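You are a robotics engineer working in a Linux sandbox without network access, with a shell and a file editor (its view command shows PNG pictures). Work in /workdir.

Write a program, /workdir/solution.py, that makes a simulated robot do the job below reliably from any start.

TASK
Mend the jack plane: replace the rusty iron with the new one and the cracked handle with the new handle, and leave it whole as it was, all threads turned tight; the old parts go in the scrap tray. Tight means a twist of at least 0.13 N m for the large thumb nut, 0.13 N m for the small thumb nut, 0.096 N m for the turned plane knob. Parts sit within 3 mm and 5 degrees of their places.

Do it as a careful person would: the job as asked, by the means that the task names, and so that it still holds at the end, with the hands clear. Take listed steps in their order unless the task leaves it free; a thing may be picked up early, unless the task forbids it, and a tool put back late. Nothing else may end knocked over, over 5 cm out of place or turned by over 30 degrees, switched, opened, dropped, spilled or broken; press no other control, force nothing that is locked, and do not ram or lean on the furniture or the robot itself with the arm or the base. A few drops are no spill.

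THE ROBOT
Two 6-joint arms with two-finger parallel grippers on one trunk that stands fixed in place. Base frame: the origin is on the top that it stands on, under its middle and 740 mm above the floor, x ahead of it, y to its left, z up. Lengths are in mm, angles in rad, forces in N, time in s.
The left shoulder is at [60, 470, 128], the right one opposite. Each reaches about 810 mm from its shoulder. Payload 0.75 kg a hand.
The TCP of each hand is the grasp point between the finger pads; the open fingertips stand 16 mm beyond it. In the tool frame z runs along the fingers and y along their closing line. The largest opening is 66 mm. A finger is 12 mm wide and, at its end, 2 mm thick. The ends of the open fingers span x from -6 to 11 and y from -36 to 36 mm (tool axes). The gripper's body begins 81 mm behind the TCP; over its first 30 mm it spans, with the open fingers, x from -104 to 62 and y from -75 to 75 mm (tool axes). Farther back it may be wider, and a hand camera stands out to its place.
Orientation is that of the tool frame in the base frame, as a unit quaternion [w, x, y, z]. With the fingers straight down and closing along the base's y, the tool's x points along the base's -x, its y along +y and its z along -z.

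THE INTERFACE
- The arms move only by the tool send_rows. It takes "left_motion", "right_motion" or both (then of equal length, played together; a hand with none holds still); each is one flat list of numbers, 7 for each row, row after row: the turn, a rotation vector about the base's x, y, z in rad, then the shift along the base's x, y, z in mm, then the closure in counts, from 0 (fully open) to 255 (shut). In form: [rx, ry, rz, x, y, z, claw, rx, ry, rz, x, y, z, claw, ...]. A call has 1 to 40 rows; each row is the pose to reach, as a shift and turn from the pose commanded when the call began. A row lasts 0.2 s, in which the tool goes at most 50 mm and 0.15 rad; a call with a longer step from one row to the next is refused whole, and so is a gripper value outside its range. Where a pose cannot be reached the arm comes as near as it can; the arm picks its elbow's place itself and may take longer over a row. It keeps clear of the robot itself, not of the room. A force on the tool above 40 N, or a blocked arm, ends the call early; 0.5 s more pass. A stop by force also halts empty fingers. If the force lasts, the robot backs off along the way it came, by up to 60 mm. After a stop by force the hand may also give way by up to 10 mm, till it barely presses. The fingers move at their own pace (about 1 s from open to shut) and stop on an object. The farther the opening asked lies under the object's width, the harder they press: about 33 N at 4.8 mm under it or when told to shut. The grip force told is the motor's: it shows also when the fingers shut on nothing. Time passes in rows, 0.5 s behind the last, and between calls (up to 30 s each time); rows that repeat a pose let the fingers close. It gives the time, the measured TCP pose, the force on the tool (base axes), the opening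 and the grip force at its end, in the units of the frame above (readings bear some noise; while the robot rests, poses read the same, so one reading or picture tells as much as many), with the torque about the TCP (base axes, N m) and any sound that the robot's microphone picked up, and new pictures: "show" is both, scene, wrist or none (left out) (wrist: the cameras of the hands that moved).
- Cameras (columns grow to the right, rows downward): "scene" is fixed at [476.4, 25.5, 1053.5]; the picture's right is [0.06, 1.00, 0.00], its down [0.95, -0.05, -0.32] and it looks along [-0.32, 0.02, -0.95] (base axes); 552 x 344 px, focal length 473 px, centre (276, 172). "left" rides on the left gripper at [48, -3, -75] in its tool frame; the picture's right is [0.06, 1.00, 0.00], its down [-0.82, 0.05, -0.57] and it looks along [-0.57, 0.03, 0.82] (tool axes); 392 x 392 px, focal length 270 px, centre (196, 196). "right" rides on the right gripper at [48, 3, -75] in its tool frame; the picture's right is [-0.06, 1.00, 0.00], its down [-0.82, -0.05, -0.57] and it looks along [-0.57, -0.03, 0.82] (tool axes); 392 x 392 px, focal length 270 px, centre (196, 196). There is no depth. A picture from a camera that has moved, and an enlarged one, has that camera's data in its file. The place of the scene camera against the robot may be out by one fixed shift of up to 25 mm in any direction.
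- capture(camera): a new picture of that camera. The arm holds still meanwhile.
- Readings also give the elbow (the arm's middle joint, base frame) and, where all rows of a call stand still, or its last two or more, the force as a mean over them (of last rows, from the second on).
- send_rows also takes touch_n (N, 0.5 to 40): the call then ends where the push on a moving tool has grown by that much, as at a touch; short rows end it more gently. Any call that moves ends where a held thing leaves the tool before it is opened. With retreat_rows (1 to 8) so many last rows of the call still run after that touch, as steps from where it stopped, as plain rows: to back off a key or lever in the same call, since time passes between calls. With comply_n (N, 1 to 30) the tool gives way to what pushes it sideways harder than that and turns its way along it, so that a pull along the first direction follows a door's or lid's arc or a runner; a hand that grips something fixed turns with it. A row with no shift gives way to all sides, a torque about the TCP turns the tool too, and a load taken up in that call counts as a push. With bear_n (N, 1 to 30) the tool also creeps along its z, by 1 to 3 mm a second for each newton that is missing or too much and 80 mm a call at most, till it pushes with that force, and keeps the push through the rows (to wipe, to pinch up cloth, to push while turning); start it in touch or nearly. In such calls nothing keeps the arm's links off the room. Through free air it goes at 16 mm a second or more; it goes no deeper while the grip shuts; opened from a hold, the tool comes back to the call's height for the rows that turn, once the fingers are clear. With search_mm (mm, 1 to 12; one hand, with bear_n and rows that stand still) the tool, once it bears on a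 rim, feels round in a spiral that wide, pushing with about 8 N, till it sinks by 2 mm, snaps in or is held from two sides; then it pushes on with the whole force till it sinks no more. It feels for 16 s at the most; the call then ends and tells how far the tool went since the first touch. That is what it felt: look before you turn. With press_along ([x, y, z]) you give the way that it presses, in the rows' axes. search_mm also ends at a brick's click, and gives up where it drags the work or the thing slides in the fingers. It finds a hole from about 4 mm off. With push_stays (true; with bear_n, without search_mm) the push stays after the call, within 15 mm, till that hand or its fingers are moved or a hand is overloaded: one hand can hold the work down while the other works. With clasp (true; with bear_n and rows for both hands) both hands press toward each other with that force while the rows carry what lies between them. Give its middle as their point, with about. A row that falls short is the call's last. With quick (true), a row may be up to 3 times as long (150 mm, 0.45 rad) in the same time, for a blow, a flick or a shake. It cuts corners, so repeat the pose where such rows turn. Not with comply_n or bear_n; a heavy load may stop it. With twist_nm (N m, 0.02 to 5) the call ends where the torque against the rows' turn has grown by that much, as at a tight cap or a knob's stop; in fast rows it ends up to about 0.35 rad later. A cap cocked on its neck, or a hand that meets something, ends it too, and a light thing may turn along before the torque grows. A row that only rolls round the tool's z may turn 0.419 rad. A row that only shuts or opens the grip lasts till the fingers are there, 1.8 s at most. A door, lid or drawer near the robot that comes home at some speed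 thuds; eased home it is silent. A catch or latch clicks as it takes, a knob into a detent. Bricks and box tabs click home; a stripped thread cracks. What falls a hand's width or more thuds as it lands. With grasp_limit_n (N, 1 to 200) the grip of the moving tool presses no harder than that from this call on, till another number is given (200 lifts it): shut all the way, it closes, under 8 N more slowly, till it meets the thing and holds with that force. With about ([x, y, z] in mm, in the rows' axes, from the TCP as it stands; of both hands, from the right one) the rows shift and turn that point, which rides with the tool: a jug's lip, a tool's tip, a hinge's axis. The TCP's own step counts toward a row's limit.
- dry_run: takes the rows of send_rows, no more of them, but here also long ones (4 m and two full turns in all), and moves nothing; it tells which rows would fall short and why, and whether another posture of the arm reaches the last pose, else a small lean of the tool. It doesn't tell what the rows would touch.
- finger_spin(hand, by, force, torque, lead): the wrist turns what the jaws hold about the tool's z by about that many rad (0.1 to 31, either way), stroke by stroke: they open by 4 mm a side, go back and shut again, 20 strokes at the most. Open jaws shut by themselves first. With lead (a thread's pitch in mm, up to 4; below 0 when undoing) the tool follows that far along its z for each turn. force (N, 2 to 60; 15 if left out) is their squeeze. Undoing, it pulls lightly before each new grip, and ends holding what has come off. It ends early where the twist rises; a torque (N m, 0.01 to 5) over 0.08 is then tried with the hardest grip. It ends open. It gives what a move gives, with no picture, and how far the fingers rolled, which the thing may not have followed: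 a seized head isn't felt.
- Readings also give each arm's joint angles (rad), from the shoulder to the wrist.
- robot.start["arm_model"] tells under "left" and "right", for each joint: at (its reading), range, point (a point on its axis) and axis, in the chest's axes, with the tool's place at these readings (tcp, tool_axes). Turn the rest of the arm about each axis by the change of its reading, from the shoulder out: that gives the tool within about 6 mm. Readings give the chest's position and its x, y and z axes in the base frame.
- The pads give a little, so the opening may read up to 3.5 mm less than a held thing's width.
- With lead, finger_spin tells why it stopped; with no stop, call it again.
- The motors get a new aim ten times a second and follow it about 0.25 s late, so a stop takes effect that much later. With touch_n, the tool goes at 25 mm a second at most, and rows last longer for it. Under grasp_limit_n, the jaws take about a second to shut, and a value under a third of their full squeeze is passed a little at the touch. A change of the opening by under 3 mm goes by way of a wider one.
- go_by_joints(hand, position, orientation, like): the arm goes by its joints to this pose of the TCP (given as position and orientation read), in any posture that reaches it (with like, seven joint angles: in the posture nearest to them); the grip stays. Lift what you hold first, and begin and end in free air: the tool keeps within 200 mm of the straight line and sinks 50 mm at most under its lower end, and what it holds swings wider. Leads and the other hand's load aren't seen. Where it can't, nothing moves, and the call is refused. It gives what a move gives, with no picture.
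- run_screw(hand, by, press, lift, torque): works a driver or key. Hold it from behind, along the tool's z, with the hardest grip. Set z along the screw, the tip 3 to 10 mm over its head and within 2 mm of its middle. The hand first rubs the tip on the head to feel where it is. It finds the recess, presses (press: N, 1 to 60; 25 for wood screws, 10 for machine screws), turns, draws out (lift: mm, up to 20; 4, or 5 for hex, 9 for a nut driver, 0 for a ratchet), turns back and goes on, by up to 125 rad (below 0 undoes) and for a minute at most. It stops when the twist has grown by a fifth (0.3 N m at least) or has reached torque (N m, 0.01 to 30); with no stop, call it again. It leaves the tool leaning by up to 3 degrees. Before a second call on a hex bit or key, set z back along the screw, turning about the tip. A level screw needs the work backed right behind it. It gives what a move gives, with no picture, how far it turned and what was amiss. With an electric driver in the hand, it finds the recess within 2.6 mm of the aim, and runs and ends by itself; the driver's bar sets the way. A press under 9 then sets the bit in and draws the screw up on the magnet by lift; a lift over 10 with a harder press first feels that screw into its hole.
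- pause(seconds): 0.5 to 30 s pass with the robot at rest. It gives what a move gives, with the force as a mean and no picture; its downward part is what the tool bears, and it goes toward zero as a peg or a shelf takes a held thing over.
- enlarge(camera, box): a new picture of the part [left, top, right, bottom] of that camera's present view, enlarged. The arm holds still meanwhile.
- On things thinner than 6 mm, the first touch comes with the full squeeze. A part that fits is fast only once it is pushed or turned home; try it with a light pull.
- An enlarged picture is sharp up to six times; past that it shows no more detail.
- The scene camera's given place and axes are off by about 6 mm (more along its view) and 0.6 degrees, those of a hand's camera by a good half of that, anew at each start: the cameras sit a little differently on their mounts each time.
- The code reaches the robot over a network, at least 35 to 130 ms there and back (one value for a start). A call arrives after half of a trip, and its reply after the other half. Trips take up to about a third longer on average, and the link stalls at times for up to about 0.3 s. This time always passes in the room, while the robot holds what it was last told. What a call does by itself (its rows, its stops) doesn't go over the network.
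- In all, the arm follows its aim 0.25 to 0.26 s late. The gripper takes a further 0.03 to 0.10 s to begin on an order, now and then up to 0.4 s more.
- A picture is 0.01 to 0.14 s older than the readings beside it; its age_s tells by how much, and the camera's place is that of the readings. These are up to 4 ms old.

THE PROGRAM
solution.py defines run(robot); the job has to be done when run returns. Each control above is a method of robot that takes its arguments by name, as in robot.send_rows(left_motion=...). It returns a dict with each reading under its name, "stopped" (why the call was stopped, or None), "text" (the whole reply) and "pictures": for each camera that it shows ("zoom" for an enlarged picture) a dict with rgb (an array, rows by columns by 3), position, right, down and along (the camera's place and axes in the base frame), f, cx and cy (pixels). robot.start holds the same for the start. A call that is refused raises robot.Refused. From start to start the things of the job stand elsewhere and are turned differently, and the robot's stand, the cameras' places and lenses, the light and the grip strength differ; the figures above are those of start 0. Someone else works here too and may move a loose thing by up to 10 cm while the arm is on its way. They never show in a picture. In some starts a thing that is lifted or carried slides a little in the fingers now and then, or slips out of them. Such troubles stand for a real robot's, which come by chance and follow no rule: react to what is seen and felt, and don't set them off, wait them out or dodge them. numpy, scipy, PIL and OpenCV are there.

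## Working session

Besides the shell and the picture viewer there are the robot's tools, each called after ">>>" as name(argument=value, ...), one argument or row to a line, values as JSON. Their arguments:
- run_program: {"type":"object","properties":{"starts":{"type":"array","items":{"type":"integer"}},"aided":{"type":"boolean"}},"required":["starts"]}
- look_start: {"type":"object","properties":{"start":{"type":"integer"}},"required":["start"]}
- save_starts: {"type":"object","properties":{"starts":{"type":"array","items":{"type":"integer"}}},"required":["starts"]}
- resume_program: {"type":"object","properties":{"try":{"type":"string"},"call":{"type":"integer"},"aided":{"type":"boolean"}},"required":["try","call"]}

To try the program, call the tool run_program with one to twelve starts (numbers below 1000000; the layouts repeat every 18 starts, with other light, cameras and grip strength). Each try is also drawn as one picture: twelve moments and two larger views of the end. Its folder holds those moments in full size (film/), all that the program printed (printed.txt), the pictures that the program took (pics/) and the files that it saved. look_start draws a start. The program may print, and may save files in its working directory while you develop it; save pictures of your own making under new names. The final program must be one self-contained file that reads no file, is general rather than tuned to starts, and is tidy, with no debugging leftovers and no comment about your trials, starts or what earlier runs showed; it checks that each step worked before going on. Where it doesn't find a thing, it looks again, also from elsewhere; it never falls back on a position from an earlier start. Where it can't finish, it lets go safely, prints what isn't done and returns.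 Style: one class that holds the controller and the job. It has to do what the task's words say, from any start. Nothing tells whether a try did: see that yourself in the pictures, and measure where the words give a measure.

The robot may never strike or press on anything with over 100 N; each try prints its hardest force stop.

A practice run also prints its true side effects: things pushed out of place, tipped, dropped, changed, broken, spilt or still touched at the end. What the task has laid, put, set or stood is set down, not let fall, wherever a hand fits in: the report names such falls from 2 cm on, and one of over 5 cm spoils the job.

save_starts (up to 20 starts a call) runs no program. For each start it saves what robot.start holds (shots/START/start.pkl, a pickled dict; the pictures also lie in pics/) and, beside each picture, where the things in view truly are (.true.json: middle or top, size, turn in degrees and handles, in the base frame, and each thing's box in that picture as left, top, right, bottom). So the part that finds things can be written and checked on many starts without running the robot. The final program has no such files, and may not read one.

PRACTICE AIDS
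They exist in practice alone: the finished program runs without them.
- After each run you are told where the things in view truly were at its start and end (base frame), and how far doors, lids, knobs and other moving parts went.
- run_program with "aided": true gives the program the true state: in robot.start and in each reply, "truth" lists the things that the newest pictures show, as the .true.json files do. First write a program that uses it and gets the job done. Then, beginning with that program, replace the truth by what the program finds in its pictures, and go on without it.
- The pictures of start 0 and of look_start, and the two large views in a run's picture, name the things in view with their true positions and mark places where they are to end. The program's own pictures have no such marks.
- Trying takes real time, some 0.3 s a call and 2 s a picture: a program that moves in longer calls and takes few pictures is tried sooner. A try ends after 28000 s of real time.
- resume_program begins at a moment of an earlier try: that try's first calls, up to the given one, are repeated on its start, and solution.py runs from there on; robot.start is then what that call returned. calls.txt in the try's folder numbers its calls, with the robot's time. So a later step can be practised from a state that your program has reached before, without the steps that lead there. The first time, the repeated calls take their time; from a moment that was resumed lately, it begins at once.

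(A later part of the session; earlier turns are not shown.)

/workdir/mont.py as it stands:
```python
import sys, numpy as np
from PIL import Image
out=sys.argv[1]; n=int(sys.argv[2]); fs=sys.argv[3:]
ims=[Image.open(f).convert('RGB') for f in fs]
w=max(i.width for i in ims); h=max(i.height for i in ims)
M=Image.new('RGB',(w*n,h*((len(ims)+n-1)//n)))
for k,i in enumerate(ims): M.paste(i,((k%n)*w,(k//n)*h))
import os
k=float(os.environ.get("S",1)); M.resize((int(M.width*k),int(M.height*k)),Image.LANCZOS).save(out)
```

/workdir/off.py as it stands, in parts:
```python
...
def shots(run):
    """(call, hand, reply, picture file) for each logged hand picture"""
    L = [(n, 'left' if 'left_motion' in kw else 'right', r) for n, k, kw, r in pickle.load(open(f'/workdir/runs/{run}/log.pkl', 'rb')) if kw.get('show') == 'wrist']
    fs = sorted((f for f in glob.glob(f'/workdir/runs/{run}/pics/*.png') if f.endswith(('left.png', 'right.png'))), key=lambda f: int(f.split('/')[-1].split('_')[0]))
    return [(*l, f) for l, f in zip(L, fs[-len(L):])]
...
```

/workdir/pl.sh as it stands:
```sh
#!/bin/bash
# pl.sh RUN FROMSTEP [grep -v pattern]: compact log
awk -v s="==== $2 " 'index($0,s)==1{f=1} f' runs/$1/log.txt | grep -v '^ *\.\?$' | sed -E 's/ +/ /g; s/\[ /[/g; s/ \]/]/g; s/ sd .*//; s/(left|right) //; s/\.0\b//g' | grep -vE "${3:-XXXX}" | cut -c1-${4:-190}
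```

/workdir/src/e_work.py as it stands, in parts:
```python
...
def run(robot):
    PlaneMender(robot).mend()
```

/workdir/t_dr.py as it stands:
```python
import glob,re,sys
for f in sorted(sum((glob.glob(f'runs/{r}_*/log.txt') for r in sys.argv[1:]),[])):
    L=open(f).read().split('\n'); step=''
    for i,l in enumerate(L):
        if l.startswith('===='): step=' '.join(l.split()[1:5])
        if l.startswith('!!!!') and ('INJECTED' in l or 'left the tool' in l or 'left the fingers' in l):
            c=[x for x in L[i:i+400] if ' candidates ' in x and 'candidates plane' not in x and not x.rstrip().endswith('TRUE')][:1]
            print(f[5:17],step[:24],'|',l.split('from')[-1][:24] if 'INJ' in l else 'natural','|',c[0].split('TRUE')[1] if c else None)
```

>>> run_program(
  starts=[162,163,164,165,166,167,168,169,170,171,172,173],
  aided=true,
)

```text
start 162: the program ran to its end; ended at 1792 s after 846 calls; force stops 0; side effects: none; picture: runs/035_start162/film.png
truly, at the start (base frame, mm): jack plane middle [164.0, -20.0, 54.0], turned 113.0 degrees; new iron middle [243.0, 322.0, 14.0], turned 75.0 degrees; lever cap middle [173.0, -41.0, 26.0], turned 113.0 degrees; new handle middle [53.0, 199.0, 47.0], turned -3.0 degrees; turned plane knob middle [212.0, -130.0, 32.0], turned 113.0 degrees; large thumb nut middle [171.0, -35.0, 50.0], turned 113.0 degrees; small thumb nut middle [126.0, 70.0, 107.0], turned 113.0 degrees; rusty iron middle [171.0, -35.0, 16.0], turned 113.0 degrees; cracked handle middle [126.0, 70.0, 53.0], turned 113.0 degrees; scrap top [210.0, -280.0, 4.0], turned 90.0 degrees; scrap tray middle [210.0, -280.0, 14.0], turned 90.0 degrees; iron rest middle [214.0, 330.0, 6.0], turned 75.0 degrees
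truly, at the end (base frame, mm): jack plane middle [164.0, -16.0, 54.0], turned 108.0 degrees; new iron middle [169.0, -33.0, 15.0], turned 108.0 degrees; lever cap middle [172.0, -37.0, 26.0], turned 108.0 degrees; new handle middle [134.0, 77.0, 53.0], turned 109.0 degrees; turned plane knob middle [202.0, -130.0, 32.0], turned 108.0 degrees; large thumb nut middle [169.0, -31.0, 50.0], turned -121.0 degrees; small thumb nut middle [133.0, 77.0, 107.0], turned -126.0 degrees; rusty iron middle [258.0, -278.0, 6.0], turned -90.0 degrees; cracked handle middle [165.0, -295.0, 51.0], turned -180.0 degrees; scrap top [210.0, -280.0, 4.0], turned 90.0 degrees; iron rest middle [214.0, 330.0, 6.0], turned 75.0 degrees; scrap tray middle [210.0, -280.0, 14.0], turned 90.0 degrees
[134] Mishap: the right arm stopped in row 12 (right hand): the held thing left the tool; the commanded pose is now the measured one.
[564] Mishap: INJECTED drop of new handle from [138. 268.  83.].
[632] Mishap: the small nut is not where it was.
[846] The plane is mended.

start 163: the program ran to its end; ended at 2369 s after 1119 calls; force stops 0; side effects: none; picture: runs/035_start163/film.png
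truly, at the start (base frame, mm): jack plane middle [103.0, 66.0, 54.0], turned 95.0 degrees; new iron middle [253.0, 254.0, 14.0], turned 120.0 degrees; lever cap middle [105.0, 43.0, 26.0], turned 95.0 degrees; new handle middle [217.0, 258.0, 28.0], turned -143.0 degrees; turned plane knob middle [113.0, -54.0, 32.0], turned 95.0 degrees; large thumb nut middle [104.0, 50.0, 50.0], turned 95.0 degrees; small thumb nut middle [95.0, 164.0, 107.0], turned 95.0 degrees; rusty iron middle [104.0, 49.0, 16.0], turned 95.0 degrees; cracked handle middle [95.0, 164.0, 53.0], turned 95.0 degrees; iron rest middle [228.0, 239.0, 6.0], turned 120.0 degrees; scrap tray middle [160.0, -230.0, 14.0], turned 90.0 degrees
truly, at the end (base frame, mm): jack plane middle [104.0, 67.0, 54.0], turned 94.0 degrees; new iron middle [106.0, 50.0, 16.0], turned 94.0 degrees; lever cap middle [106.0, 44.0, 26.0], turned 94.0 degrees; new handle middle [97.0, 164.0, 53.0], turned 95.0 degrees; turned plane knob middle [113.0, -53.0, 32.0], turned 94.0 degrees; large thumb nut middle [106.0, 51.0, 50.0], turned 138.0 degrees; small thumb nut middle [187.0, 130.0, 7.0], turned -99.0 degrees; rusty iron middle [223.0, -231.0, 6.0], turned 90.0 degrees; cracked handle middle [165.0, -247.0, 51.0], turned -88.0 degrees; scrap top [160.0, -230.0, 4.0], turned 90.0 degrees; iron rest middle [229.0, 240.0, 6.0], turned 120.0 degrees; scrap tray middle [160.0, -230.0, 14.0], turned 90.0 degrees
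[81] Mishap: the new handle is not where it was.
[99] Mishap: the new handle is not where it was.
[350] Mishap: INJECTED drop of new iron from [169. 100. 142.].
[737] Mishap: INJECTED drop of new handle from [253. 116. 106.].
[845] Mishap: INJECTED drop of small nut from [101. 265. 138.].
[857] Mishap: there is no way to set the small nut down.
[878] Mishap: there is no way to set the small nut down.
[919] Mishap: the small nut is not seen in the fingers.
[924] Mishap: the small nut is not seen in the fingers.
[1083] Mishap: the thread does not take the small nut.
[1117] Mishap: the small nut is not where it was.
[1119] Not done: screw on small nut, screw on knob, screw on large nut.

start 164: the program ran to its end; ended at 1766 s after 858 calls; force stops 0; side effects: none; picture: runs/035_start164/film.png
truly, at the start (base frame, mm): jack plane middle [161.0, 28.0, 54.0], turned 111.0 degrees; new iron middle [262.0, 318.0, 14.0], turned 107.0 degrees; lever cap middle [170.0, 7.0, 26.0], turned 111.0 degrees; new handle middle [33.0, 146.0, 47.0], turned -96.0 degrees; turned plane knob middle [205.0, -84.0, 32.0], turned 111.0 degrees; large thumb nut middle [167.0, 13.0, 50.0], turned 111.0 degrees; small thumb nut middle [125.0, 119.0, 107.0], turned 111.0 degrees; rusty iron middle [167.0, 13.0, 16.0], turned 111.0 degrees; cracked handle middle [125.0, 119.0, 53.0], turned 111.0 degrees; scrap top [160.0, -230.0, 4.0], turned 90.0 degrees; scrap tray middle [160.0, -230.0, 14.0], turned 90.0 degrees; iron rest middle [233.0, 309.0, 6.0], turned 107.0 degrees
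truly, at the end (base frame, mm): jack plane middle [157.0, 41.0, 54.0], turned 111.0 degrees; new iron middle [163.0, 24.0, 15.0], turned 111.0 degrees; lever cap middle [165.0, 19.0, 26.0], turned 111.0 degrees; new handle middle [122.0, 132.0, 53.0], turned 111.0 degrees; turned plane knob middle [200.0, -71.0, 32.0], turned 111.0 degrees; large thumb nut middle [163.0, 26.0, 50.0], turned 21.0 degrees; small thumb nut middle [122.0, 132.0, 107.0], turned 49.0 degrees; rusty iron middle [204.0, -227.0, 6.0], turned -90.0 degrees; cracked handle middle [151.0, -279.0, 27.0], turned -91.0 degrees; scrap top [160.0, -230.0, 4.0], turned 90.0 degrees; iron rest middle [233.0, 309.0, 6.0], turned 107.0 degrees; scrap tray middle [160.0, -230.0, 14.0], turned 90.0 degrees
[253] Mishap: INJECTED drop of cap from [229.  62.  66.].
[267] Mishap: the cap is not where it was.
[348] Mishap: INJECTED drop of large nut from [167.  21.  76.].
[597] Mishap: INJECTED drop of cracked handle from [ 233. -230.   68.].
[858] The plane is mended.

start 165: the program ran to its end; ended at 1717 s after 787 calls; force stops 0; side effects: pl tote old was dropped, not set down; picture: runs/035_start165/film.png
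truly, at the start (base frame, mm): jack plane middle [145.0, 60.0, 54.0], turned 100.0 degrees; new iron middle [214.0, 352.0, 14.0], turned 101.0 degrees; lever cap middle [149.0, 38.0, 26.0], turned 100.0 degrees; new handle middle [274.0, 29.0, 47.0], turned 114.0 degrees; turned plane knob middle [166.0, -58.0, 32.0], turned 100.0 degrees; large thumb nut middle [147.0, 44.0, 50.0], turned 100.0 degrees; small thumb nut middle [127.0, 156.0, 107.0], turned 100.0 degrees; rusty iron middle [148.0, 43.0, 16.0], turned 100.0 degrees; cracked handle middle [127.0, 156.0, 53.0], turned 100.0 degrees; scrap top [160.0, -230.0, 4.0], turned 90.0 degrees; iron rest middle [184.0, 346.0, 6.0], turned 101.0 degrees; scrap tray middle [160.0, -230.0, 14.0], turned 90.0 degrees
truly, at the end (base frame, mm): jack plane middle [145.0, 70.0, 54.0], turned 97.0 degrees; new iron middle [147.0, 53.0, 16.0], turned 97.0 degrees; lever cap middle [148.0, 47.0, 26.0], turned 97.0 degrees; new handle middle [134.0, 167.0, 53.0], turned 97.0 degrees; turned plane knob middle [159.0, -49.0, 32.0], turned 97.0 degrees; large thumb nut middle [146.0, 54.0, 50.0], turned -125.0 degrees; small thumb nut middle [133.0, 168.0, 107.0], turned 129.0 degrees; rusty iron middle [223.0, -229.0, 6.0], turned 90.0 degrees; cracked handle middle [170.0, -225.0, 51.0], turned 102.0 degrees; scrap top [160.0, -230.0, 4.0], turned 90.0 degrees; iron rest middle [184.0, 345.0, 6.0], turned 101.0 degrees; scrap tray middle [160.0, -230.0, 14.0], turned 90.0 degrees
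[492] Mishap: INJECTED drop of cracked handle from [ 167. -246.   51.].
[574] Mishap: INJECTED drop of small nut from [206. 177. 132.].
[787] The plane is mended.

start 166: the program ran to its end; ended at 1834 s after 871 calls; force stops 0; side effects: none; picture: runs/035_start166/film.png
truly, at the start (base frame, mm): jack plane middle [154.0, 81.0, 54.0], turned 73.0 degrees; new iron middle [241.0, 388.0, 14.0], turned 96.0 degrees; lever cap middle [148.0, 59.0, 26.0], turned 73.0 degrees; new handle middle [-24.0, 178.0, 47.0], turned 81.0 degrees; turned plane knob middle [120.0, -34.0, 32.0], turned 73.0 degrees; large thumb nut middle [149.0, 65.0, 50.0], turned 73.0 degrees; small thumb nut middle [182.0, 175.0, 107.0], turned 73.0 degrees; rusty iron middle [149.0, 65.0, 16.0], turned 73.0 degrees; cracked handle middle [182.0, 175.0, 53.0], turned 73.0 degrees; scrap top [160.0, -230.0, 4.0], turned 90.0 degrees; scrap tray middle [160.0, -230.0, 14.0], turned 90.0 degrees
truly, at the end (base frame, mm): jack plane middle [151.0, 92.0, 54.0], turned 71.0 degrees; new iron middle [145.0, 77.0, 16.0], turned 71.0 degrees; lever cap middle [143.0, 70.0, 26.0], turned 71.0 degrees; new handle middle [183.0, 184.0, 53.0], turned 71.0 degrees; turned plane knob middle [111.0, -21.0, 32.0], turned 71.0 degrees; large thumb nut middle [145.0, 77.0, 50.0], turned 10.0 degrees; small thumb nut middle [183.0, 185.0, 107.0], turned -37.0 degrees; rusty iron middle [223.0, -234.0, 6.0], turned 91.0 degrees; cracked handle middle [161.0, -245.0, 51.0], turned 90.0 degrees; scrap top [160.0, -230.0, 4.0], turned 90.0 degrees; iron rest middle [211.0, 384.0, 6.0], turned 96.0 degrees; scrap tray middle [160.0, -230.0, 14.0], turned 90.0 degrees
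[296] Mishap: INJECTED drop of large nut from [237.  58. 130.].
[478] Mishap: the left arm stopped in row 1 (left hand): the held thing left the tool; the commanded pose is now the measured one.
[611] Mishap: INJECTED drop of new handle from [132. 281.  97.].
[871] The plane is mended.

start 167: the program ran to its end; ended at 893 s after 301 calls; force stops 0; side effects: none; picture: runs/035_start167/film.png
truly, at the start (base frame, mm): jack plane middle [136.0, 35.0, 54.0], turned 94.0 degrees; new iron middle [227.0, 298.0, 14.0], turned 101.0 degrees; lever cap middle [137.0, 12.0, 26.0], turned 94.0 degrees; new handle middle [39.0, 89.0, 47.0], turned 176.0 degrees; turned plane knob middle [143.0, -85.0, 32.0], turned 94.0 degrees; large thumb nut middle [137.0, 19.0, 50.0], turned 94.0 degrees; small thumb nut middle [130.0, 132.0, 107.0], turned 94.0 degrees; rusty iron middle [137.0, 18.0, 16.0], turned 94.0 degrees; cracked handle middle [130.0, 132.0, 53.0], turned 94.0 degrees; scrap tray middle [160.0, -230.0, 14.0], turned 90.0 degrees; iron rest middle [197.0, 293.0, 6.0], turned 101.0 degrees
truly, at the end (base frame, mm): jack plane middle [136.0, 37.0, 54.0], turned 93.0 degrees; new iron middle [227.0, 298.0, 14.0], turned 101.0 degrees; lever cap middle [137.0, 14.0, 26.0], turned 93.0 degrees; new handle middle [39.0, 89.0, 47.0], turned 176.0 degrees; turned plane knob middle [143.0, -82.0, 32.0], turned 93.0 degrees; large thumb nut middle [147.0, -54.0, 13.0], turned 137.0 degrees; small thumb nut middle [130.0, 135.0, 107.0], turned 93.0 degrees; rusty iron middle [137.0, 20.0, 16.0], turned 93.0 degrees; cracked handle middle [130.0, 135.0, 53.0], turned 93.0 degrees; scrap top [160.0, -230.0, 4.0], turned 90.0 degrees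; iron rest middle [197.0, 293.0, 6.0], turned 101.0 degrees; scrap tray middle [160.0, -230.0, 14.0], turned 90.0 degrees
[130] Mishap: the left arm stopped in row 2 (left hand): the held thing left the tool; the commanded pose is now the measured one.
[153] Mishap: there is no way to set the large nut down.
[179] Mishap: there is no way to set the large nut down.
[206] Mishap: there is no way to set the large nut down.
[233] Mishap: there is no way to set the large nut down.
[273] Mishap: there is no way to set the large nut down.
[299] Mishap: there is no way to set the large nut down.
[301] Not done: set aside large nut, set aside cap, scrap rusty iron, fit new iron, fit cap, screw on large nut, set aside small nut, scrap cracked handle, fit new handle, screw on small nut, screw on knob, screw on large nut.

start 168: the program ran to its end; ended at 1674 s after 724 calls; force stops 0; side effects: none; picture: runs/035_start168/film.png
truly, at the start (base frame, mm): jack plane middle [133.0, 35.0, 54.0], turned 104.0 degrees; new iron middle [266.0, 297.0, 14.0], turned 75.0 degrees; lever cap middle [138.0, 13.0, 26.0], turned 104.0 degrees; new handle middle [269.0, 170.0, 47.0], turned -165.0 degrees; turned plane knob middle [161.0, -82.0, 32.0], turned 104.0 degrees; large thumb nut middle [137.0, 19.0, 50.0], turned 104.0 degrees; small thumb nut middle [110.0, 130.0, 107.0], turned 104.0 degrees; rusty iron middle [137.0, 18.0, 16.0], turned 104.0 degrees; cracked handle middle [110.0, 130.0, 53.0], turned 104.0 degrees; scrap top [160.0, -230.0, 4.0], turned 90.0 degrees; iron rest middle [237.0, 305.0, 6.0], turned 75.0 degrees; scrap tray middle [160.0, -230.0, 14.0], turned 90.0 degrees
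truly, at the end (base frame, mm): jack plane middle [131.0, 46.0, 54.0], turned 103.0 degrees; new iron middle [135.0, 29.0, 15.0], turned 103.0 degrees; lever cap middle [136.0, 25.0, 26.0], turned 103.0 degrees; new handle middle [124.0, 217.0, 35.0], turned -44.0 degrees; turned plane knob middle [157.0, -71.0, 32.0], turned 103.0 degrees; large thumb nut middle [134.0, 31.0, 50.0], turned 146.0 degrees; small thumb nut middle [188.0, 257.0, 7.0], turned -68.0 degrees; rusty iron middle [205.0, -231.0, 6.0], turned -90.0 degrees; cracked handle middle [248.0, -211.0, 35.0], turned -95.0 degrees; scrap top [160.0, -230.0, 4.0], turned 90.0 degrees; iron rest middle [237.0, 305.0, 6.0], turned 75.0 degrees; scrap tray middle [160.0, -230.0, 14.0], turned 90.0 degrees
[431] Mishap: the left arm stopped in row 12 (left hand): the held thing left the tool; the commanded pose is now the measured one.
[491] Mishap: INJECTED drop of cracked handle from [ 144. -224.   75.].
[529] Mishap: INJECTED drop of new handle from [153. 134. 110.].
[555] Mishap: there is no way to set the new handle down.
[587] Mishap: there is no way to set the new handle down.
[624] Mishap: there is no way to set the new handle down.
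[660] Mishap: there is no way to set the new handle down.
[692] Mishap: there is no way to set the new handle down.
[723] Mishap: there is no way to set the new handle down.
[724] Not done: fit new handle, screw on small nut, screw on knob, screw on large nut.

start 169: the program ran to its end; ended at 1742 s after 824 calls; force stops 0; side effects: none; picture: runs/035_start169/film.png
truly, at the start (base frame, mm): jack plane middle [111.0, -23.0, 54.0], turned -94.0 degrees; new iron middle [36.0, -264.0, 14.0], turned -114.0 degrees; lever cap middle [113.0, -1.0, 26.0], turned -94.0 degrees; new handle middle [208.0, -319.0, 47.0], turned 31.0 degrees; turned plane knob middle [120.0, 96.0, 32.0], turned -94.0 degrees; large thumb nut middle [113.0, -7.0, 50.0], turned -94.0 degrees; small thumb nut middle [104.0, -121.0, 107.0], turned -94.0 degrees; rusty iron middle [113.0, -7.0, 16.0], turned -94.0 degrees; cracked handle middle [104.0, -121.0, 53.0], turned -94.0 degrees; scrap top [40.0, 230.0, 4.0], turned -90.0 degrees; plane leaflet middle [333.0, 23.0, 133.0], turned -90.0 degrees; iron rest middle [63.0, -277.0, 6.0], turned -114.0 degrees; scrap tray middle [40.0, 230.0, 14.0], turned -90.0 degrees
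truly, at the end (base frame, mm): jack plane middle [111.0, -37.0, 54.0], turned -96.0 degrees; new iron middle [112.0, -20.0, 15.0], turned -96.0 degrees; lever cap middle [115.0, -14.0, 26.0], turned -96.0 degrees; new handle middle [101.0, -134.0, 53.0], turned -96.0 degrees; turned plane knob middle [124.0, 82.0, 32.0], turned -96.0 degrees; large thumb nut middle [113.0, -21.0, 50.0], turned 127.0 degrees; small thumb nut middle [101.0, -135.0, 107.0], turned 148.0 degrees; rusty iron middle [-23.0, 233.0, 6.0], turned -90.0 degrees; cracked handle middle [38.0, 243.0, 51.0], turned 90.0 degrees; scrap top [40.0, 230.0, 4.0], turned -90.0 degrees; iron rest middle [63.0, -276.0, 6.0], turned -114.0 degrees
[610] Mishap: INJECTED drop of small nut from [  52. -151.  132.].
[824] The plane is mended.

start 170: the program ran to its end; ended at 1684 s after 820 calls; force stops 0; side effects: none; picture: runs/035_start170/film.png
truly, at the start (base frame, mm): jack plane middle [135.0, 18.0, 54.0], turned 102.0 degrees; new iron middle [242.0, 252.0, 14.0], turned 69.0 degrees; lever cap middle [140.0, -4.0, 26.0], turned 102.0 degrees; new handle middle [275.0, -43.0, 47.0], turned 35.0 degrees; turned plane knob middle [160.0, -100.0, 32.0], turned 102.0 degrees; large thumb nut middle [139.0, 2.0, 50.0], turned 102.0 degrees; small thumb nut middle [116.0, 114.0, 107.0], turned 102.0 degrees; rusty iron middle [139.0, 1.0, 16.0], turned 102.0 degrees; cracked handle middle [116.0, 114.0, 53.0], turned 102.0 degrees; scrap top [210.0, -280.0, 4.0], turned 90.0 degrees; iron rest middle [214.0, 263.0, 6.0], turned 69.0 degrees; scrap tray middle [210.0, -280.0, 14.0], turned 90.0 degrees
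truly, at the end (base frame, mm): jack plane middle [134.0, 28.0, 54.0], turned 101.0 degrees; new iron middle [137.0, 11.0, 15.0], turned 101.0 degrees; lever cap middle [138.0, 6.0, 26.0], turned 101.0 degrees; new handle middle [115.0, 124.0, 53.0], turned 101.0 degrees; turned plane knob middle [156.0, -89.0, 32.0], turned 101.0 degrees; large thumb nut middle [137.0, 13.0, 50.0], turned -31.0 degrees; small thumb nut middle [115.0, 125.0, 107.0], turned 95.0 degrees; rusty iron middle [259.0, -279.0, 6.0], turned -90.0 degrees; cracked handle middle [164.0, -239.0, 51.0], turned 180.0 degrees; scrap top [210.0, -280.0, 4.0], turned 90.0 degrees; scrap tray middle [210.0, -280.0, 14.0], turned 90.0 degrees; iron rest middle [214.0, 263.0, 6.0], turned 69.0 degrees
[247] Mishap: INJECTED drop of cap from [175.  10.  72.].
[314] Mishap: INJECTED drop of large nut from [242. 142.  55.].
[550] Mishap: INJECTED drop of new handle from [275. -48.  76.].
[820] The plane is mended.

start 171: the program ran to its end; ended at 1434 s after 491 calls; force stops 0; side effects: none; picture: runs/035_start171/film.png
truly, at the start (base frame, mm): jack plane middle [161.0, 48.0, 54.0], turned 75.0 degrees; new iron middle [186.0, 310.0, 14.0], turned 72.0 degrees; lever cap middle [155.0, 26.0, 26.0], turned 75.0 degrees; new handle middle [3.0, 132.0, 47.0], turned -26.0 degrees; small thumb nut middle [187.0, 143.0, 107.0], turned 75.0 degrees; rusty iron middle [157.0, 32.0, 16.0], turned 75.0 degrees; cracked handle middle [187.0, 143.0, 53.0], turned 75.0 degrees; scrap tray middle [160.0, -230.0, 14.0], turned 90.0 degrees; iron rest middle [158.0, 319.0, 6.0], turned 72.0 degrees
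truly, at the end (base frame, mm): jack plane middle [160.0, 51.0, 54.0], turned 74.0 degrees; new iron middle [216.0, 99.0, 17.0], turned 18.0 degrees; lever cap middle [75.0, 203.0, 9.0], turned -45.0 degrees; turned plane knob middle [127.0, -65.0, 32.0], turned 74.0 degrees; large thumb nut middle [240.0, 3.0, 7.0], turned 109.0 degrees; small thumb nut middle [187.0, 145.0, 107.0], turned 74.0 degrees; rusty iron middle [99.0, -229.0, 6.0], turned 90.0 degrees; cracked handle middle [187.0, 145.0, 53.0], turned 74.0 degrees; scrap top [160.0, -230.0, 4.0], turned 90.0 degrees; iron rest middle [158.0, 319.0, 6.0], turned 72.0 degrees; scrap tray middle [160.0, -230.0, 14.0], turned 90.0 degrees
[212] Mishap: INJECTED drop of new iron from [158.  36. 132.].
[235] Mishap: there is no way to set the new iron down.
[298] Mishap: the new iron is not to be found.
[330] Mishap: there is no way to set the new iron down.
[391] Mishap: the right arm has no clear way.
[423] Mishap: there is no way to set the new iron down.
[490] Mishap: the new iron is not to be found.
[491] Not done: fit new iron, fit cap, screw on large nut, set aside small nut, scrap cracked handle, fit new handle, screw on small nut, screw on knob, screw on large nut.

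start 172: the program ran to its end; ended at 2177 s after 974 calls; force stops 0; side effects: none; picture: runs/035_start172/film.png
truly, at the start (base frame, mm): jack plane middle [169.0, 76.0, 54.0], turned 87.0 degrees; new iron middle [267.0, 362.0, 14.0], turned 101.0 degrees; lever cap middle [168.0, 53.0, 26.0], turned 87.0 degrees; new handle middle [48.0, 234.0, 47.0], turned 34.0 degrees; turned plane knob middle [164.0, -44.0, 32.0], turned 87.0 degrees; large thumb nut middle [168.0, 60.0, 50.0], turned 87.0 degrees; small thumb nut middle [174.0, 174.0, 107.0], turned 87.0 degrees; rusty iron middle [168.0, 59.0, 16.0], turned 87.0 degrees; cracked handle middle [174.0, 174.0, 53.0], turned 87.0 degrees; scrap top [160.0, -230.0, 4.0], turned 90.0 degrees; iron rest middle [237.0, 356.0, 6.0], turned 101.0 degrees; scrap tray middle [160.0, -230.0, 14.0], turned 90.0 degrees
truly, at the end (base frame, mm): jack plane middle [167.0, 84.0, 54.0], turned 86.0 degrees; new iron middle [165.0, 66.0, 16.0], turned 86.0 degrees; lever cap middle [167.0, 60.0, 26.0], turned 86.0 degrees; new handle middle [173.0, 182.0, 53.0], turned 86.0 degrees; turned plane knob middle [160.0, -36.0, 32.0], turned 86.0 degrees; large thumb nut middle [166.0, 68.0, 50.0], turned 96.0 degrees; small thumb nut middle [174.0, 182.0, 107.0], turned 56.0 degrees; rusty iron middle [208.0, -229.0, 6.0], turned -90.0 degrees; cracked handle middle [117.0, -188.0, 51.0], turned 0.0 degrees; scrap top [160.0, -230.0, 4.0], turned 90.0 degrees; iron rest middle [242.0, 356.0, 6.0], turned 101.0 degrees; scrap tray middle [160.0, -230.0, 14.0], turned 90.0 degrees
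[210] Mishap: INJECTED drop of new iron from [252. 280. 151.].
[280] Mishap: INJECTED drop of cap from [168.  62. 125.].
[298] Mishap: the cap is not where it was.
[323] Mishap: the cap is not where it was.
[351] Mishap: the left arm fell short of its way.
[376] Mishap: the cap is not where it was.
[427] Mishap: the cap is not where it was.
[521] Mishap: INJECTED drop of large nut from [252.  56. 134.].
[737] Mishap: INJECTED drop of cracked handle from [226. -96.  60.].
[974] The plane is mended.

start 173: the program ran to its end; ended at 1554 s after 738 calls; force stops 0; side effects: none; picture: runs/035_start173/film.png
truly, at the start (base frame, mm): jack plane middle [150.0, 79.0, 54.0], turned 78.0 degrees; new iron middle [183.0, 350.0, 14.0], turned 108.0 degrees; lever cap middle [145.0, 57.0, 26.0], turned 78.0 degrees; new handle middle [20.0, 242.0, 47.0], turned -101.0 degrees; turned plane knob middle [125.0, -39.0, 32.0], turned 78.0 degrees; large thumb nut middle [147.0, 63.0, 50.0], turned 78.0 degrees; small thumb nut middle [171.0, 174.0, 107.0], turned 78.0 degrees; rusty iron middle [147.0, 62.0, 16.0], turned 78.0 degrees; cracked handle middle [171.0, 174.0, 53.0], turned 78.0 degrees; scrap tray middle [160.0, -230.0, 14.0], turned 90.0 degrees
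truly, at the end (base frame, mm): jack plane middle [151.0, 92.0, 54.0], turned 77.0 degrees; new iron middle [147.0, 74.0, 15.0], turned 77.0 degrees; lever cap middle [145.0, 69.0, 26.0], turned 77.0 degrees; new handle middle [174.0, 187.0, 53.0], turned 76.0 degrees; turned plane knob middle [123.0, -25.0, 32.0], turned 77.0 degrees; large thumb nut middle [147.0, 76.0, 50.0], turned 65.0 degrees; small thumb nut middle [173.0, 187.0, 107.0], turned 94.0 degrees; rusty iron middle [221.0, -229.0, 6.0], turned 90.0 degrees; cracked handle middle [160.0, -244.0, 51.0], turned -90.0 degrees; scrap top [160.0, -230.0, 4.0], turned 90.0 degrees; iron rest middle [155.0, 341.0, 6.0], turned 108.0 degrees; scrap tray middle [160.0, -230.0, 14.0], turned 90.0 degrees
[738] The plane is mended.
```

```bash
cd /workdir; python3 t_dr.py 035 | cut -c1-130; python3 - <<'EOF'
from off import *
out=[]
for s,n in ((163,857),(167,153),(168,555),(171,235)):
    S=[x for x in shots(f'035_start{s}') if x[0]<=n][-3:]
    out+=[x[3] for x in S]
import subprocess; subprocess.run('S=0.75 python3 mont.py /tmp/m.png 3 '+' '.join(out),shell=True)
EOF
```

```text
035_start162 3 set_aside large nut | natural |  large thu [240, 21, 7] 16 180
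035_start162 11 fit new handle |  [138. 268.  83.]. |  new handl [94, 228, 47] 24 0
035_start163 6 fit new iron |  [169. 100. 142.]. |  new iron [248, 212, 14] 115 0
035_start163 11 fit new handle |  [253. 116. 106.]. |  new handl [222, 53, 12] 154 90
035_start163 12 screw_on small nut |  [101. 265. 138.]. |  small thu [10, 340, 7] -88 180
035_start164 7 fit cap call |  [229.  62.  66.]. |  lever cap [260, 128, 9] 164 12
035_start164 8 screw_on large nut |  [167.  21.  76.]. |  large thu [202, 55, 7] -138 0
035_start164 10 scrap cracked handle |  [ 233. -230.   68.]. |  cracked h [151, -279, 27] -91 97
035_start165 10 scrap cracked handle |  [ 167. -246.   51.]. |  cracked h [170, -225, 51] 102 0
035_start165 12 screw_on small nut |  [206. 177. 132.]. |  small thu [206, 178, 7] -3 0
035_start166 8 screw_on large nut |  [237.  58. 130.]. |  large thu [237, 59, 7] -164 0
035_start166 9 set_aside small nut | natural |  small thu [186, 181, 113] -129 0
035_start166 11 fit new handle |  [132. 281.  97.]. |  new handl [67, 215, 47] 78 0
035_start167 3 set_aside large nut | natural |  large thu [147, -54, 13] 137 180
035_start168 9 set_aside small nut | natural |  small thu [188, 257, 7] -68 0
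035_start168 10 scrap cracked handle |  [ 144. -224.   75.]. |  cracked h [248, -211, 35] -95 71
035_start168 11 fit new handle |  [153. 134. 110.]. |  new handl [124, 217, 35] -44 97
035_start169 12 screw_on small nut |  [  52. -151.  132.]. |  small thu [40, -159, 7] 129 0
035_start170 7 fit cap call |  [175.  10.  72.]. |  lever cap [265, 37, 16] 124 22
035_start170 8 screw_on large nut |  [242. 142.  55.]. |  large thu [231, 121, 7] 37 0
035_start170 11 fit new handle |  [275. -48.  76.]. |  new handl [277, 46, 12] -1 90
035_start171 6 fit new iron |  [158.  36. 132.]. |  new iron [216, 99, 17] 18 13
035_start172 6 fit new iron |  [252. 280. 151.]. |  new iron [266, 354, 14] 107 0
035_start172 7 fit cap call |  [168.  62. 125.]. |  lever cap [38, 89, 18] -29 139
035_start172 8 screw_on large nut |  [252.  56. 134.]. |  large thu [259, 52, 7] -23 0
035_start172 10 scrap cracked handle |  [226. -96.  60.]. |  cracked h [234, -63, 47] 67 0
```

View /tmp/m.png

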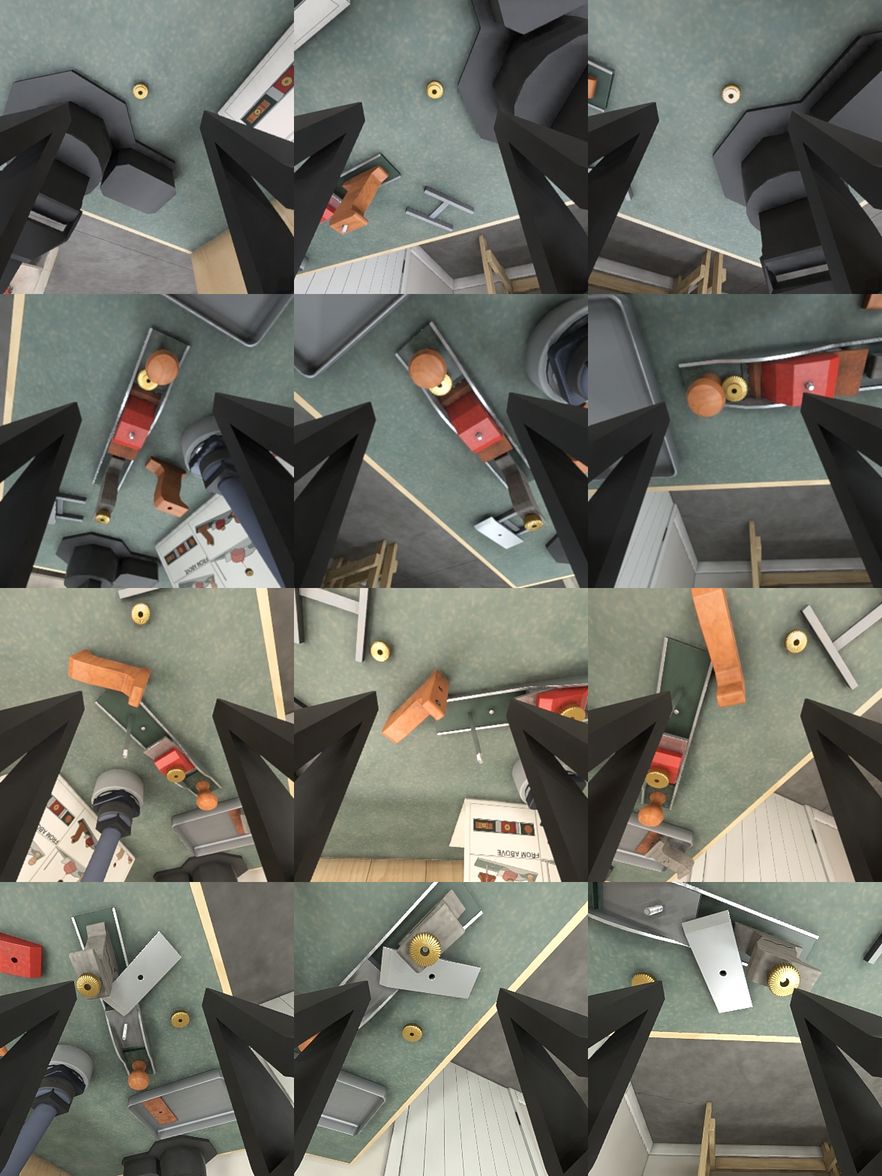

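```bash
cd /workdir && ./pl.sh 035_start163 12 'settle|glide|travel|fit o|plan small nut None|"", line|roll|anchor|look plane|thread|tug' 170 | sed -n 5,75p
```

```text
[828-829 t1710] look small nut small thu [102, 276, 7] -163 0
[830-831 t1713] look small nut small thu [102, 276, 7] -163 0
[835-836 t1720] close small nut w 21 G 14.4
[838-839 t1724] close small nut w 20.7 G 33.1
[839-839 t1724] take small nut [0.65 0. 17.43]
[843-843 t1731] wrist_for small nut -2.9 2.9
!!!! Mishap: INJECTED drop of small nut from [101. 265. 138.].
---- recover small nut set()
[849-849 t1742] candidates small nut [9.9 341.8 0.6] y-150.3 t2.3 ; [11.5 341.8 2.3] y30.1 t0.9 ; [9.7 342.9 -0.3] y-90 t0.7 TRUE small thu [10, 340, 7] -88 180
[849-857 t1768] study small nut True [7.6 341.5 -3.8] y-151 t4.6 fitted False TRUE small thu [10, 340, 7] -88 180
!!!! Mishap: there is no way to set the small nut down.
---- recover small nut set()
[860-860 t1776] candidates plane [99.2 69. 2.7] y94.1 t0.3 TRUE jack plan [104, 68, 54] 95 0
[860-867 t1794] study plane True [99. 69.6 0.] y94 t0 fitted False TRUE jack plan [104, 68, 54] 95 0
[870-870 t1802] candidates small nut [8.7 341.2 -0.4] y150.4 t1.6 ; [8.7 341.2 -0.4] y-60.1 t1.4 ; [8.6 341.2 -0.4] y60.2 t1.7 TRUE small thu [10, 340, 7] -88 180
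[870-878 t1825] study small nut True [7.9 342.4 -5.7] y151.3 t3.1 fitted False TRUE small thu [10, 340, 7] -88 180
!!!! Mishap: there is no way to set the small nut down.
---- recover small nut set()
[881-881 t1833] candidates plane [97.7 69.9 -0.2] y93.9 t0.1 TRUE jack plan [104, 68, 54] 95 0
[881-888 t1851] study plane True [98.3 69.6 -0.] y93.9 t0 fitted False TRUE jack plan [104, 68, 54] 95 0
[891-891 t1859] candidates small nut [8.8 341.2 -0.4] y60.7 t2.6 ; [8.8 341.2 -0.4] y150.5 t2.7 ; [8.8 341.2 -0.4] y-149.7 t2.4 TRUE small thu [10, 340, 7] -88 180
[891-899 t1883] study small nut True [7.4 342.1 -6.] y61.2 t3.8 fitted False TRUE small thu [10, 340, 7] -88 180
[899-899 t1883] plan small nut tool tilt 41 -> [60. 305. 0.] y45 t0
[902-903 t1904] look small nut small thu [10, 340, 7] -88 180
[905-906 t1916] look small nut small thu [10, 340, 7] -88 180
[908-909 t1920] look small nut small thu [10, 340, 7] -88 180
[910-911 t1923] look small nut small thu [10, 340, 7] -88 180
[914-915 t1928] close small nut w 20.8 G 32.5
[915-915 t1928] take small nut [-1.54 3.45 24.2]
!!!! Mishap: the small nut is not seen in the fingers.
---- recover small nut set()
[922-922 t1940] plan small nut tool tilt 42 -> [60. 305. 0.] y45 t0
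!!!! Mishap: the small nut is not seen in the fingers.
---- recover small nut set()
[927-927 t1950] plan small nut tool tilt 44 -> [160. 205. 0.] y-135 t0
[936-937 t1974] look small nut small thu [168, 202, 7] 76 180
[940-940 t1985] candidates plane [96.8 70.3 3.1] y93.9 t0.2 ; [98.8 41.7 -2.6] y-86.1 t4.2 TRUE jack plan [104, 68, 54] 95 0
[940-947 t2002] study plane True [95.9 69.7 0.] y93.9 t0 fitted False TRUE jack plan [104, 68, 54] 95 0
[950-950 t2007] candidates small nut [164.6 201.5 -0.5] y29.8 t1.9 ; [164.3 201. -0.6] y-59.5 t2.4 ; [164.2 200.7 -0.6] y-150.2 t3 TRUE small thu [168, 202, 7] 76 180
[950-957 t2023] study small nut True [162.3 202.8 -0.] y30.5 t0 fitted False TRUE small thu [168, 202, 7] 76 180
[957-957 t2023] plan small nut tool tilt 0 -> [88.7 166.2 100.] y138.9 t0
[959-960 t2032] look small nut small thu [168, 202, 7] 76 180
[962-963 t2044] look small nut small thu [168, 202, 7] 76 180
[964-965 t2047] look small nut small thu [168, 202, 7] 76 180
[966-967 t2050] look small nut small thu [168, 202, 7] 76 180
[974-975 t2061] close small nut w 21 G 32.9
[975-975 t2061] take small nut [-1.43 -0. 19.83]
[979-979 t2068] wrist_for small nut -2.9 2.9
---- recover small nut set()
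[1085-1085 t2290] plan small nut tool tilt 1 -> [180. 130. 0.] y-135 t0
[1093-1094 t2308] look small nut small thu [187, 130, 7] -99 180
[1097-1097 t2314] candidates plane [96.6 66.5 0.8] y93.5 t0.4 TRUE jack plan [104, 67, 54] 94 0
[1097-1104 t2333] study plane True [96.8 68.5 0.] y93.6 t0 fitted False TRUE jack plan [104, 67, 54] 94 0
[1107-1107 t2337] candidates small nut [184. 127. 10.5] y111.7 t91.3 ; [174.5 135.2 10.7] y-23.2 t88.4 ; [184. 127.1 10.4] y-73.9 t90.5 TRUE small thu [187, 130, 7] -99 1
[1107-1114 t2352] study small nut True [183.6 124.6 11.] y-56.6 t90 fitted False TRUE small thu [187, 130, 7] -99 180
[1114-1114 t2352] plan small nut tool tilt 0 -> [180. 130. 11.] y135 t90
!!!! Mishap: the small nut is not where it was.
==== 13 withdraw None call 1117 t 2358.9 real 01:57:02
!!!! Not done: screw on small nut, screw on knob, screw on large nut.
```

```bash
cd /workdir && ./pl.sh 035_start172 7 'settle|glide|travel|fit o|plan cap None|"", line|roll|anchor|look plane|thread|tug' 170 | sed -n 4,62p; ./pl.sh 035_start163 1 'settle|glide|travel|fit o|None|"", line|roll|anchor|look plane|thread|tug' 170 | head -24
```

```text
[268-269 t690] look cap lever cap [79, 130, 9] -90 12
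[270-271 t693] look cap lever cap [79, 130, 9] -90 12
[272-273 t696] close cap w 43.6 G 33.1
[273-273 t696] take cap [1.03 -0.15 28.19]
!!!! Mishap: INJECTED drop of cap from [168. 62. 125.].
---- recover cap set()
[285-285 t729] candidates cap [45.9 88.6 28.7] y-100.4 t89.2 TRUE lever cap [38, 89, 18] -29 139
[287-287 t736] candidates cap [30.8 96.3 22.9] y144.8 t176.6 ; [41. 83.1 20.3] y-53.2 t175.5 ; [36.9 89.8 -2.2] y-37 t11.1 TRUE lever cap [38, 89, 18] -29 139
[287-294 t756] study cap True [31.5 96.2 24.5] y150.4 t180 fitted False TRUE lever cap [38, 89, 18] -29 139
[294-294 t756] plan cap tool tilt 45 -> [80. 130. 29.5] y135 t88
!!!! Mishap: the cap is not where it was.
---- recover cap {'cap'}
[301-301 t777] candidates plane [167.8 83.5 1.2] y87.8 t0.7 TRUE jack plan [169, 77, 54] 87 0
[301-308 t794] study plane True [169.5 82.7 0.] y87.8 t0 fitted False TRUE jack plan [169, 77, 54] 87 0
[311-311 t799] candidates cap [32. 98.2 23.8] y151.4 t172.5 ; [42.8 91.5 23.8] y-29.9 t164.8 ; [43.9 92.1 18.6] y-31.7 t11 TRUE lever cap [38, 89, 18] -29 139
[311-318 t815] study cap True [31.8 97.5 24.5] y151 t180 fitted False TRUE lever cap [38, 89, 18] -29 139
[318-318 t815] plan cap tool tilt 45 -> [80. 130. 29.5] y135 t88
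!!!! Mishap: the cap is not where it was.
---- recover cap {'cap'}
[328-328 t855] candidates plane [168.8 83.8 -1.5] y88.1 t0.1 TRUE jack plan [169, 77, 54] 87 0
[328-335 t872] study plane True [169.3 82.6 -0.] y88 t0 fitted False TRUE jack plan [169, 77, 54] 87 0
[338-338 t877] candidates cap [33.4 96.9 24.6] y150.9 t171.9 ; [40.3 91.7 -2.3] y-29.5 t7.6 ; [42.6 93.9 29.2] y-54.2 t76.7 TRUE lever cap [38, 89, 18] -29 139
[338-345 t894] study cap True [29.9 98.6 23.5] y152.9 t162.3 fitted False TRUE lever cap [38, 89, 18] -29 139
[345-345 t894] plan cap tool tilt 28 -> [80. 130. 29.5] y135 t88
[347-348 t903] look cap lever cap [38, 89, 18] -29 139
[349-350 t906] look cap lever cap [38, 89, 18] -29 139
 [351] send_rows {} STOP hand out of reach, approached as far as the arm can: row 6 (row 6: the arm would meet the robot's body; short by 8 mm and 0 rad)
!!!! Mishap: the arm fell short of its way.
---- recover cap set()
[356-356 t916] candidates plane [168.1 80.7 1.4] y87.5 t0.5 TRUE jack plan [169, 77, 54] 87 0
[356-363 t933] study plane True [169.9 82.8 0.] y87.6 t0 fitted False TRUE jack plan [169, 77, 54] 87 0
[366-366 t938] candidates cap [33.2 97. 22.8] y149.3 t173 ; [44.7 87.8 22.5] y-41.7 t177.8 ; [42.1 89.9 -1.7] y-32.5 t10.2 TRUE lever cap [38, 89, 18] -29 139
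[366-373 t956] study cap True [33.2 97.6 24.5] y150.3 t180 fitted False TRUE lever cap [38, 89, 18] -29 139
[373-373 t956] plan cap tool tilt 45 -> [80. 130. 29.5] y135 t88
!!!! Mishap: the cap is not where it was.
---- recover cap {'cap'}
[379-379 t971] candidates plane [170.6 84.2 0.1] y87.9 t0.5 TRUE jack plan [169, 77, 54] 87 0
[379-386 t988] study plane True [171.4 83.7 0.] y87.8 t0 fitted False TRUE jack plan [169, 77, 54] 87 0
[389-389 t993] candidates cap [34.2 98.9 22.9] y150.8 t173.7 ; [44.6 92.6 24.3] y-29.7 t164.8 ; [45.3 94.6 21.7] y-32.9 t15.8 TRUE lever cap [38, 89, 18] -29 139
[389-396 t1009] study cap True [32.2 98.6 19.1] y152.2 t163.4 fitted False TRUE lever cap [38, 89, 18] -29 139
[396-396 t1009] plan cap tool tilt 28 -> [80. 130. 29.5] y135 t88
[400-401 t1031] look cap lever cap [38, 89, 18] -29 139
[402-403 t1034] look cap lever cap [38, 89, 18] -29 139
[404-405 t1038] look cap lever cap [38, 89, 18] -29 139
[406-407 t1041] close cap w 43.4 G 32.8
[407-407 t1041] take cap [22.75 -0.27 25.36]
!!!! Mishap: the cap is not where it was.
---- recover cap {'cap'}
[432-432 t1097] candidates plane [170.5 82.1 -2.1] y87.7 t0.3 TRUE jack plan [169, 77, 54] 87 0
[432-439 t1114] study plane True [168.8 81.6 -0.] y87.5 t0 fitted False TRUE jack plan [169, 77, 54] 87 0
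[442-442 t1119] candidates cap [85.9 117.8 -0.8] y-51.2 t12.3 ; [82.5 123.8 24.] y129.1 t175.5 ; [88.9 115.7 10.9] y-51.3 t9.8 TRUE lever cap [83, 118, 9] -52 12
[442-449 t1136] study cap True [85.6 117.9 0.1] y-51.2 t12.5 fitted False TRUE lever cap [83, 118, 9] -52 12
[449-449 t1136] plan cap tool tilt 12 -> [168.1 65.3 17.8] y87.6 t0
[451-452 t1141] look cap lever cap [83, 118, 9] -52 12
[453-454 t1144] look cap lever cap [83, 118, 9] -52 12
[455-456 t1147] look cap lever cap [83, 118, 9] -52 12
[458-459 t1151] close cap w 43.8 G 32.9
[459-459 t1151] take cap [1.39 -0.33 26.37]
[498-498 t1220] gauge cap [-0.1 -0.9 -0.3] y-0.3 t0.9
==== 1 stand_up new handle call 73 t 222.6 real 01:31:55
[73-73 t223] plan new handle tool tilt 43 -> [80. 280. 0.] y-45 t0
[76-77 t236] look new handle new handl [217, 258, 28] -143 89
[78-79 t238] look new handle new handl [217, 258, 28] -143 89
!!!! Mishap: the new handle is not where it was.
---- recover new handle {'new handle'}
[85-85 t250] candidates new handle [208.8 315.1 22.9] y-161 t87 ; [207.9 314. 18.9] y-159.2 t79 TRUE new handl [227, 272, 28] -161 90
[85-92 t266] study new handle True [210.2 315.9 28.2] y-161.8 t90.1 fitted False TRUE new handl [227, 272, 28] -161 90
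[92-92 t266] plan new handle tool tilt 45 -> [260. 380. 0.] y-45 t0
[94-95 t273] look new handle new handl [227, 272, 28] -161 90
[96-97 t276] look new handle new handl [227, 272, 28] -161 90
!!!! Mishap: the new handle is not where it was.
---- recover new handle {'new handle'}
[103-103 t288] candidates plane [97.4 66. -1.2] y94.1 t0.3 TRUE jack plan [103, 66, 54] 95 0
[103-110 t305] study plane True [98.5 67.2 -0.] y94.1 t0 fitted False TRUE jack plan [103, 66, 54] 95 0
[113-113 t311] candidates new handle [198.1 314.7 22.7] y-152.4 t88.4 ; [197. 313. 16.6] y-149.3 t78.6 ; [237.5 229.7 19.6] y27.8 t86.9 TRUE new handl [225, 274, 28] -152
[113-120 t327] study new handle True [200.6 315.2 28.9] y-153.1 t90.2 fitted False TRUE new handl [225, 274, 28] -152 90
[120-120 t327] plan new handle tool tilt 30 -> [220. 80. 0.] y180 t0
[122-123 t335] look new handle new handl [225, 274, 28] -152 90
[124-125 t338] look new handle new handl [225, 274, 28] -152 90
[126-127 t341] look new handle new handl [225, 274, 28] -152 90
[130-131 t346] close new handle w 38.2 G 33.1
[131-131 t346] take new handle [46.82 11.84 37.83]
[144-145 t376] look new handle new handl [225, 78, 47] 180 0
```

```bash
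cd /workdir && ./pl.sh 035_start163 0 '"", line|None' 190 | grep -A22 "study new handle" | sed -n '1,22p'; ./pl.sh 035_start163 1 '"", line|None' 190 | sed -n '30,48p'; python3 - <<'EOF'
from off import *
S=[x[3] for x in shots('035_start163') if 76<=x[0]<=81 or 94<=x[0]<=99]
import subprocess; subprocess.run('S=0.75 python3 mont.py /tmp/m.png 3 '+' '.join(S),shell=True)
EOF
```

```text
[65-73 t223] study new handle True [187. 296.1 27.6] y-143.3 t89.1 fitted False TRUE new handl [217, 258, 28] -143 89
[73-73 t223] chart [150, 25]
==== 1 stand_up new handle call 73 t 222.6 real 01:31:55
[73-73 t223] plan new handle tool tilt 43 -> [80. 280. 0.] y-45 t0
[74-76 t235] travel at [253. 215. 91.] miss [0.3 0.3 -0.1] [-0.9 -0.3 -2.5] F [0.9, 0, -0.7] w 53.5
 fit o025 confirm new handle share 0.93 step [-0. 0. 0.2] [-0.2 -1.4 0.8]
[76-77 t236] look new handle new handl [217, 258, 28] -143 89
[77-78 t238] glide at [237. 232. 65.] miss [-0.1 -0.1 0.] [0.1 0.2 2.7] F [-0.4, -0.5, -0.9] w 53.5
[78-78 t238] settle at [237. 232. 65.] miss [-0.1 -0.1 0.] [0.1 0.2 2.7] F [-0.4, -0.5, -0.9] w 53.5
 fit o026 confirm new handle share 0.82 step [-0. 0.1 -0.] [0.1 -0.4 0.1]
[78-79 t238] look new handle new handl [217, 258, 28] -143 89
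[79-80 t241] glide at [222. 249. 40.] miss [0. -0.1 0.1] [1. 0.9 1.6] F [-1.8, -0.2, 0.5] w 53.7
 fit o027 confirm new handle share 0.11 step [-0. 0.1 -0.1] [0.7 0.6 0.6]
 fit o028 confirm new handle share 0.13 step [-0. 0.1 -0.1] [1.1 0.5 0.7]
!!!! Mishap: the new handle is not where it was.
---- recover new handle {'new handle'}
[81-82 t244] glide at [246. 221. 78.] miss [0.2 0.2 -0.2] [-0.3 0.1 -1.4] F [-2.2, 3.4, 0.3] w 53.5
[83-84 t249] travel at [257. 296. 296.] miss [0. 0.3 0.] [-1.3 -1.4 -0.8] F [0.8, -0.2, 0.3] w 65.6
[85-85 t250] candidates new handle [208.8 315.1 22.9] y-161 t87 ; [207.9 314. 18.9] y-159.2 t79 TRUE new handl [227, 272, 28] -161 90
 fit o029 confirm new handle share 0.97 step [-1.5 0.4 0.2] [-0.9 -3.7 0.1]
[86-87 t254] travel at [260. 315. 216.] miss [0.1 -0. -0.2] [-2.5 1.1 -1.4] F [2.2, -2.1, 1.7] w 65.6
 fit o030 confirm new handle share 0.98 step [-0.3 0.2 -0.2] [-0.2 -0.7 -0.2]
[95-96 t275] glide at [246. 236. 59.] miss [-0.2 -0.3 0.1] [-0.6 0.6 1.7] F [0.3, -0.4, 0] w 53.6
[96-96 t275] settle at [246. 236. 59.] miss [-0.2 -0.3 0.1] [-0.6 0.6 1.7] F [0.3, -0.4, 0] w 53.6
 fit o034 confirm new handle share 0.95 step [-0.1 0. 0.1] [-0.1 -0.3 0.1]
[96-97 t276] look new handle new handl [227, 272, 28] -161 90
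[97-98 t278] glide at [233. 257. 34.] miss [0.1 -0.6 0.1] [0.8 1.4 1.9] F [1.9, -4.4, 4] w 53.9
 fit o035 confirm new handle share 0.16 step [-0.1 0.1 -0.1] [1.1 -1.4 -0.5]
 fit o036 confirm new handle share 0.25 step [-0.2 0.2 0.] [1.4 -2.6 -1.9]
!!!! Mishap: the new handle is not where it was.
---- recover new handle {'new handle'}
[99-100 t281] glide at [253. 222. 71.] miss [0.1 0.4 -0.1] [-0.2 0.3 -1.3] F [-1, 0.9, 0.7] w 53.5
[101-102 t288] travel at [99. 137. 296.] miss [-0.1 -0.1 -0.1] [-2.6 1. 1.4] F [0.6, -2.7, 1.3] w 65.6
[103-103 t288] candidates plane [97.4 66. -1.2] y94.1 t0.3 TRUE jack plan [103, 66, 54] 95 0
 fit o037 confirm plane share 0.94 step [0.1 0.2 -0.] [0.2 -0. -0.8]
[104-105 t293] travel at [98. 117. 216.] miss [0.1 0. 0.] [-0.6 -2. -1.7] F [-0.9, 1, 0.7] w 65.6
 fit o038 confirm plane share 0.94 step [-0. 0.1 0.] [0.2 -0.9 0.]
[106-107 t299] travel at [135. 88. 186.] miss [0. 0. -0.3] [-1.6 0. -2.1] F [0.5, -2, 0.8] w 65.6
 fit o039 confirm plane share 0.84 step [0. -0. 0.1] [-0.8 -0.1 0.9]
[108-109 t304] travel at [130. 48. 166.] miss [0.1 0.1 -0.1] [-0.2 -0.6 -1.4] F [-0.3, 0.1, 0.2] w 65.6
 fit o040 confirm plane share 0.83 step [0.1 0. -0.] [0.1 0. -0.3]
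```

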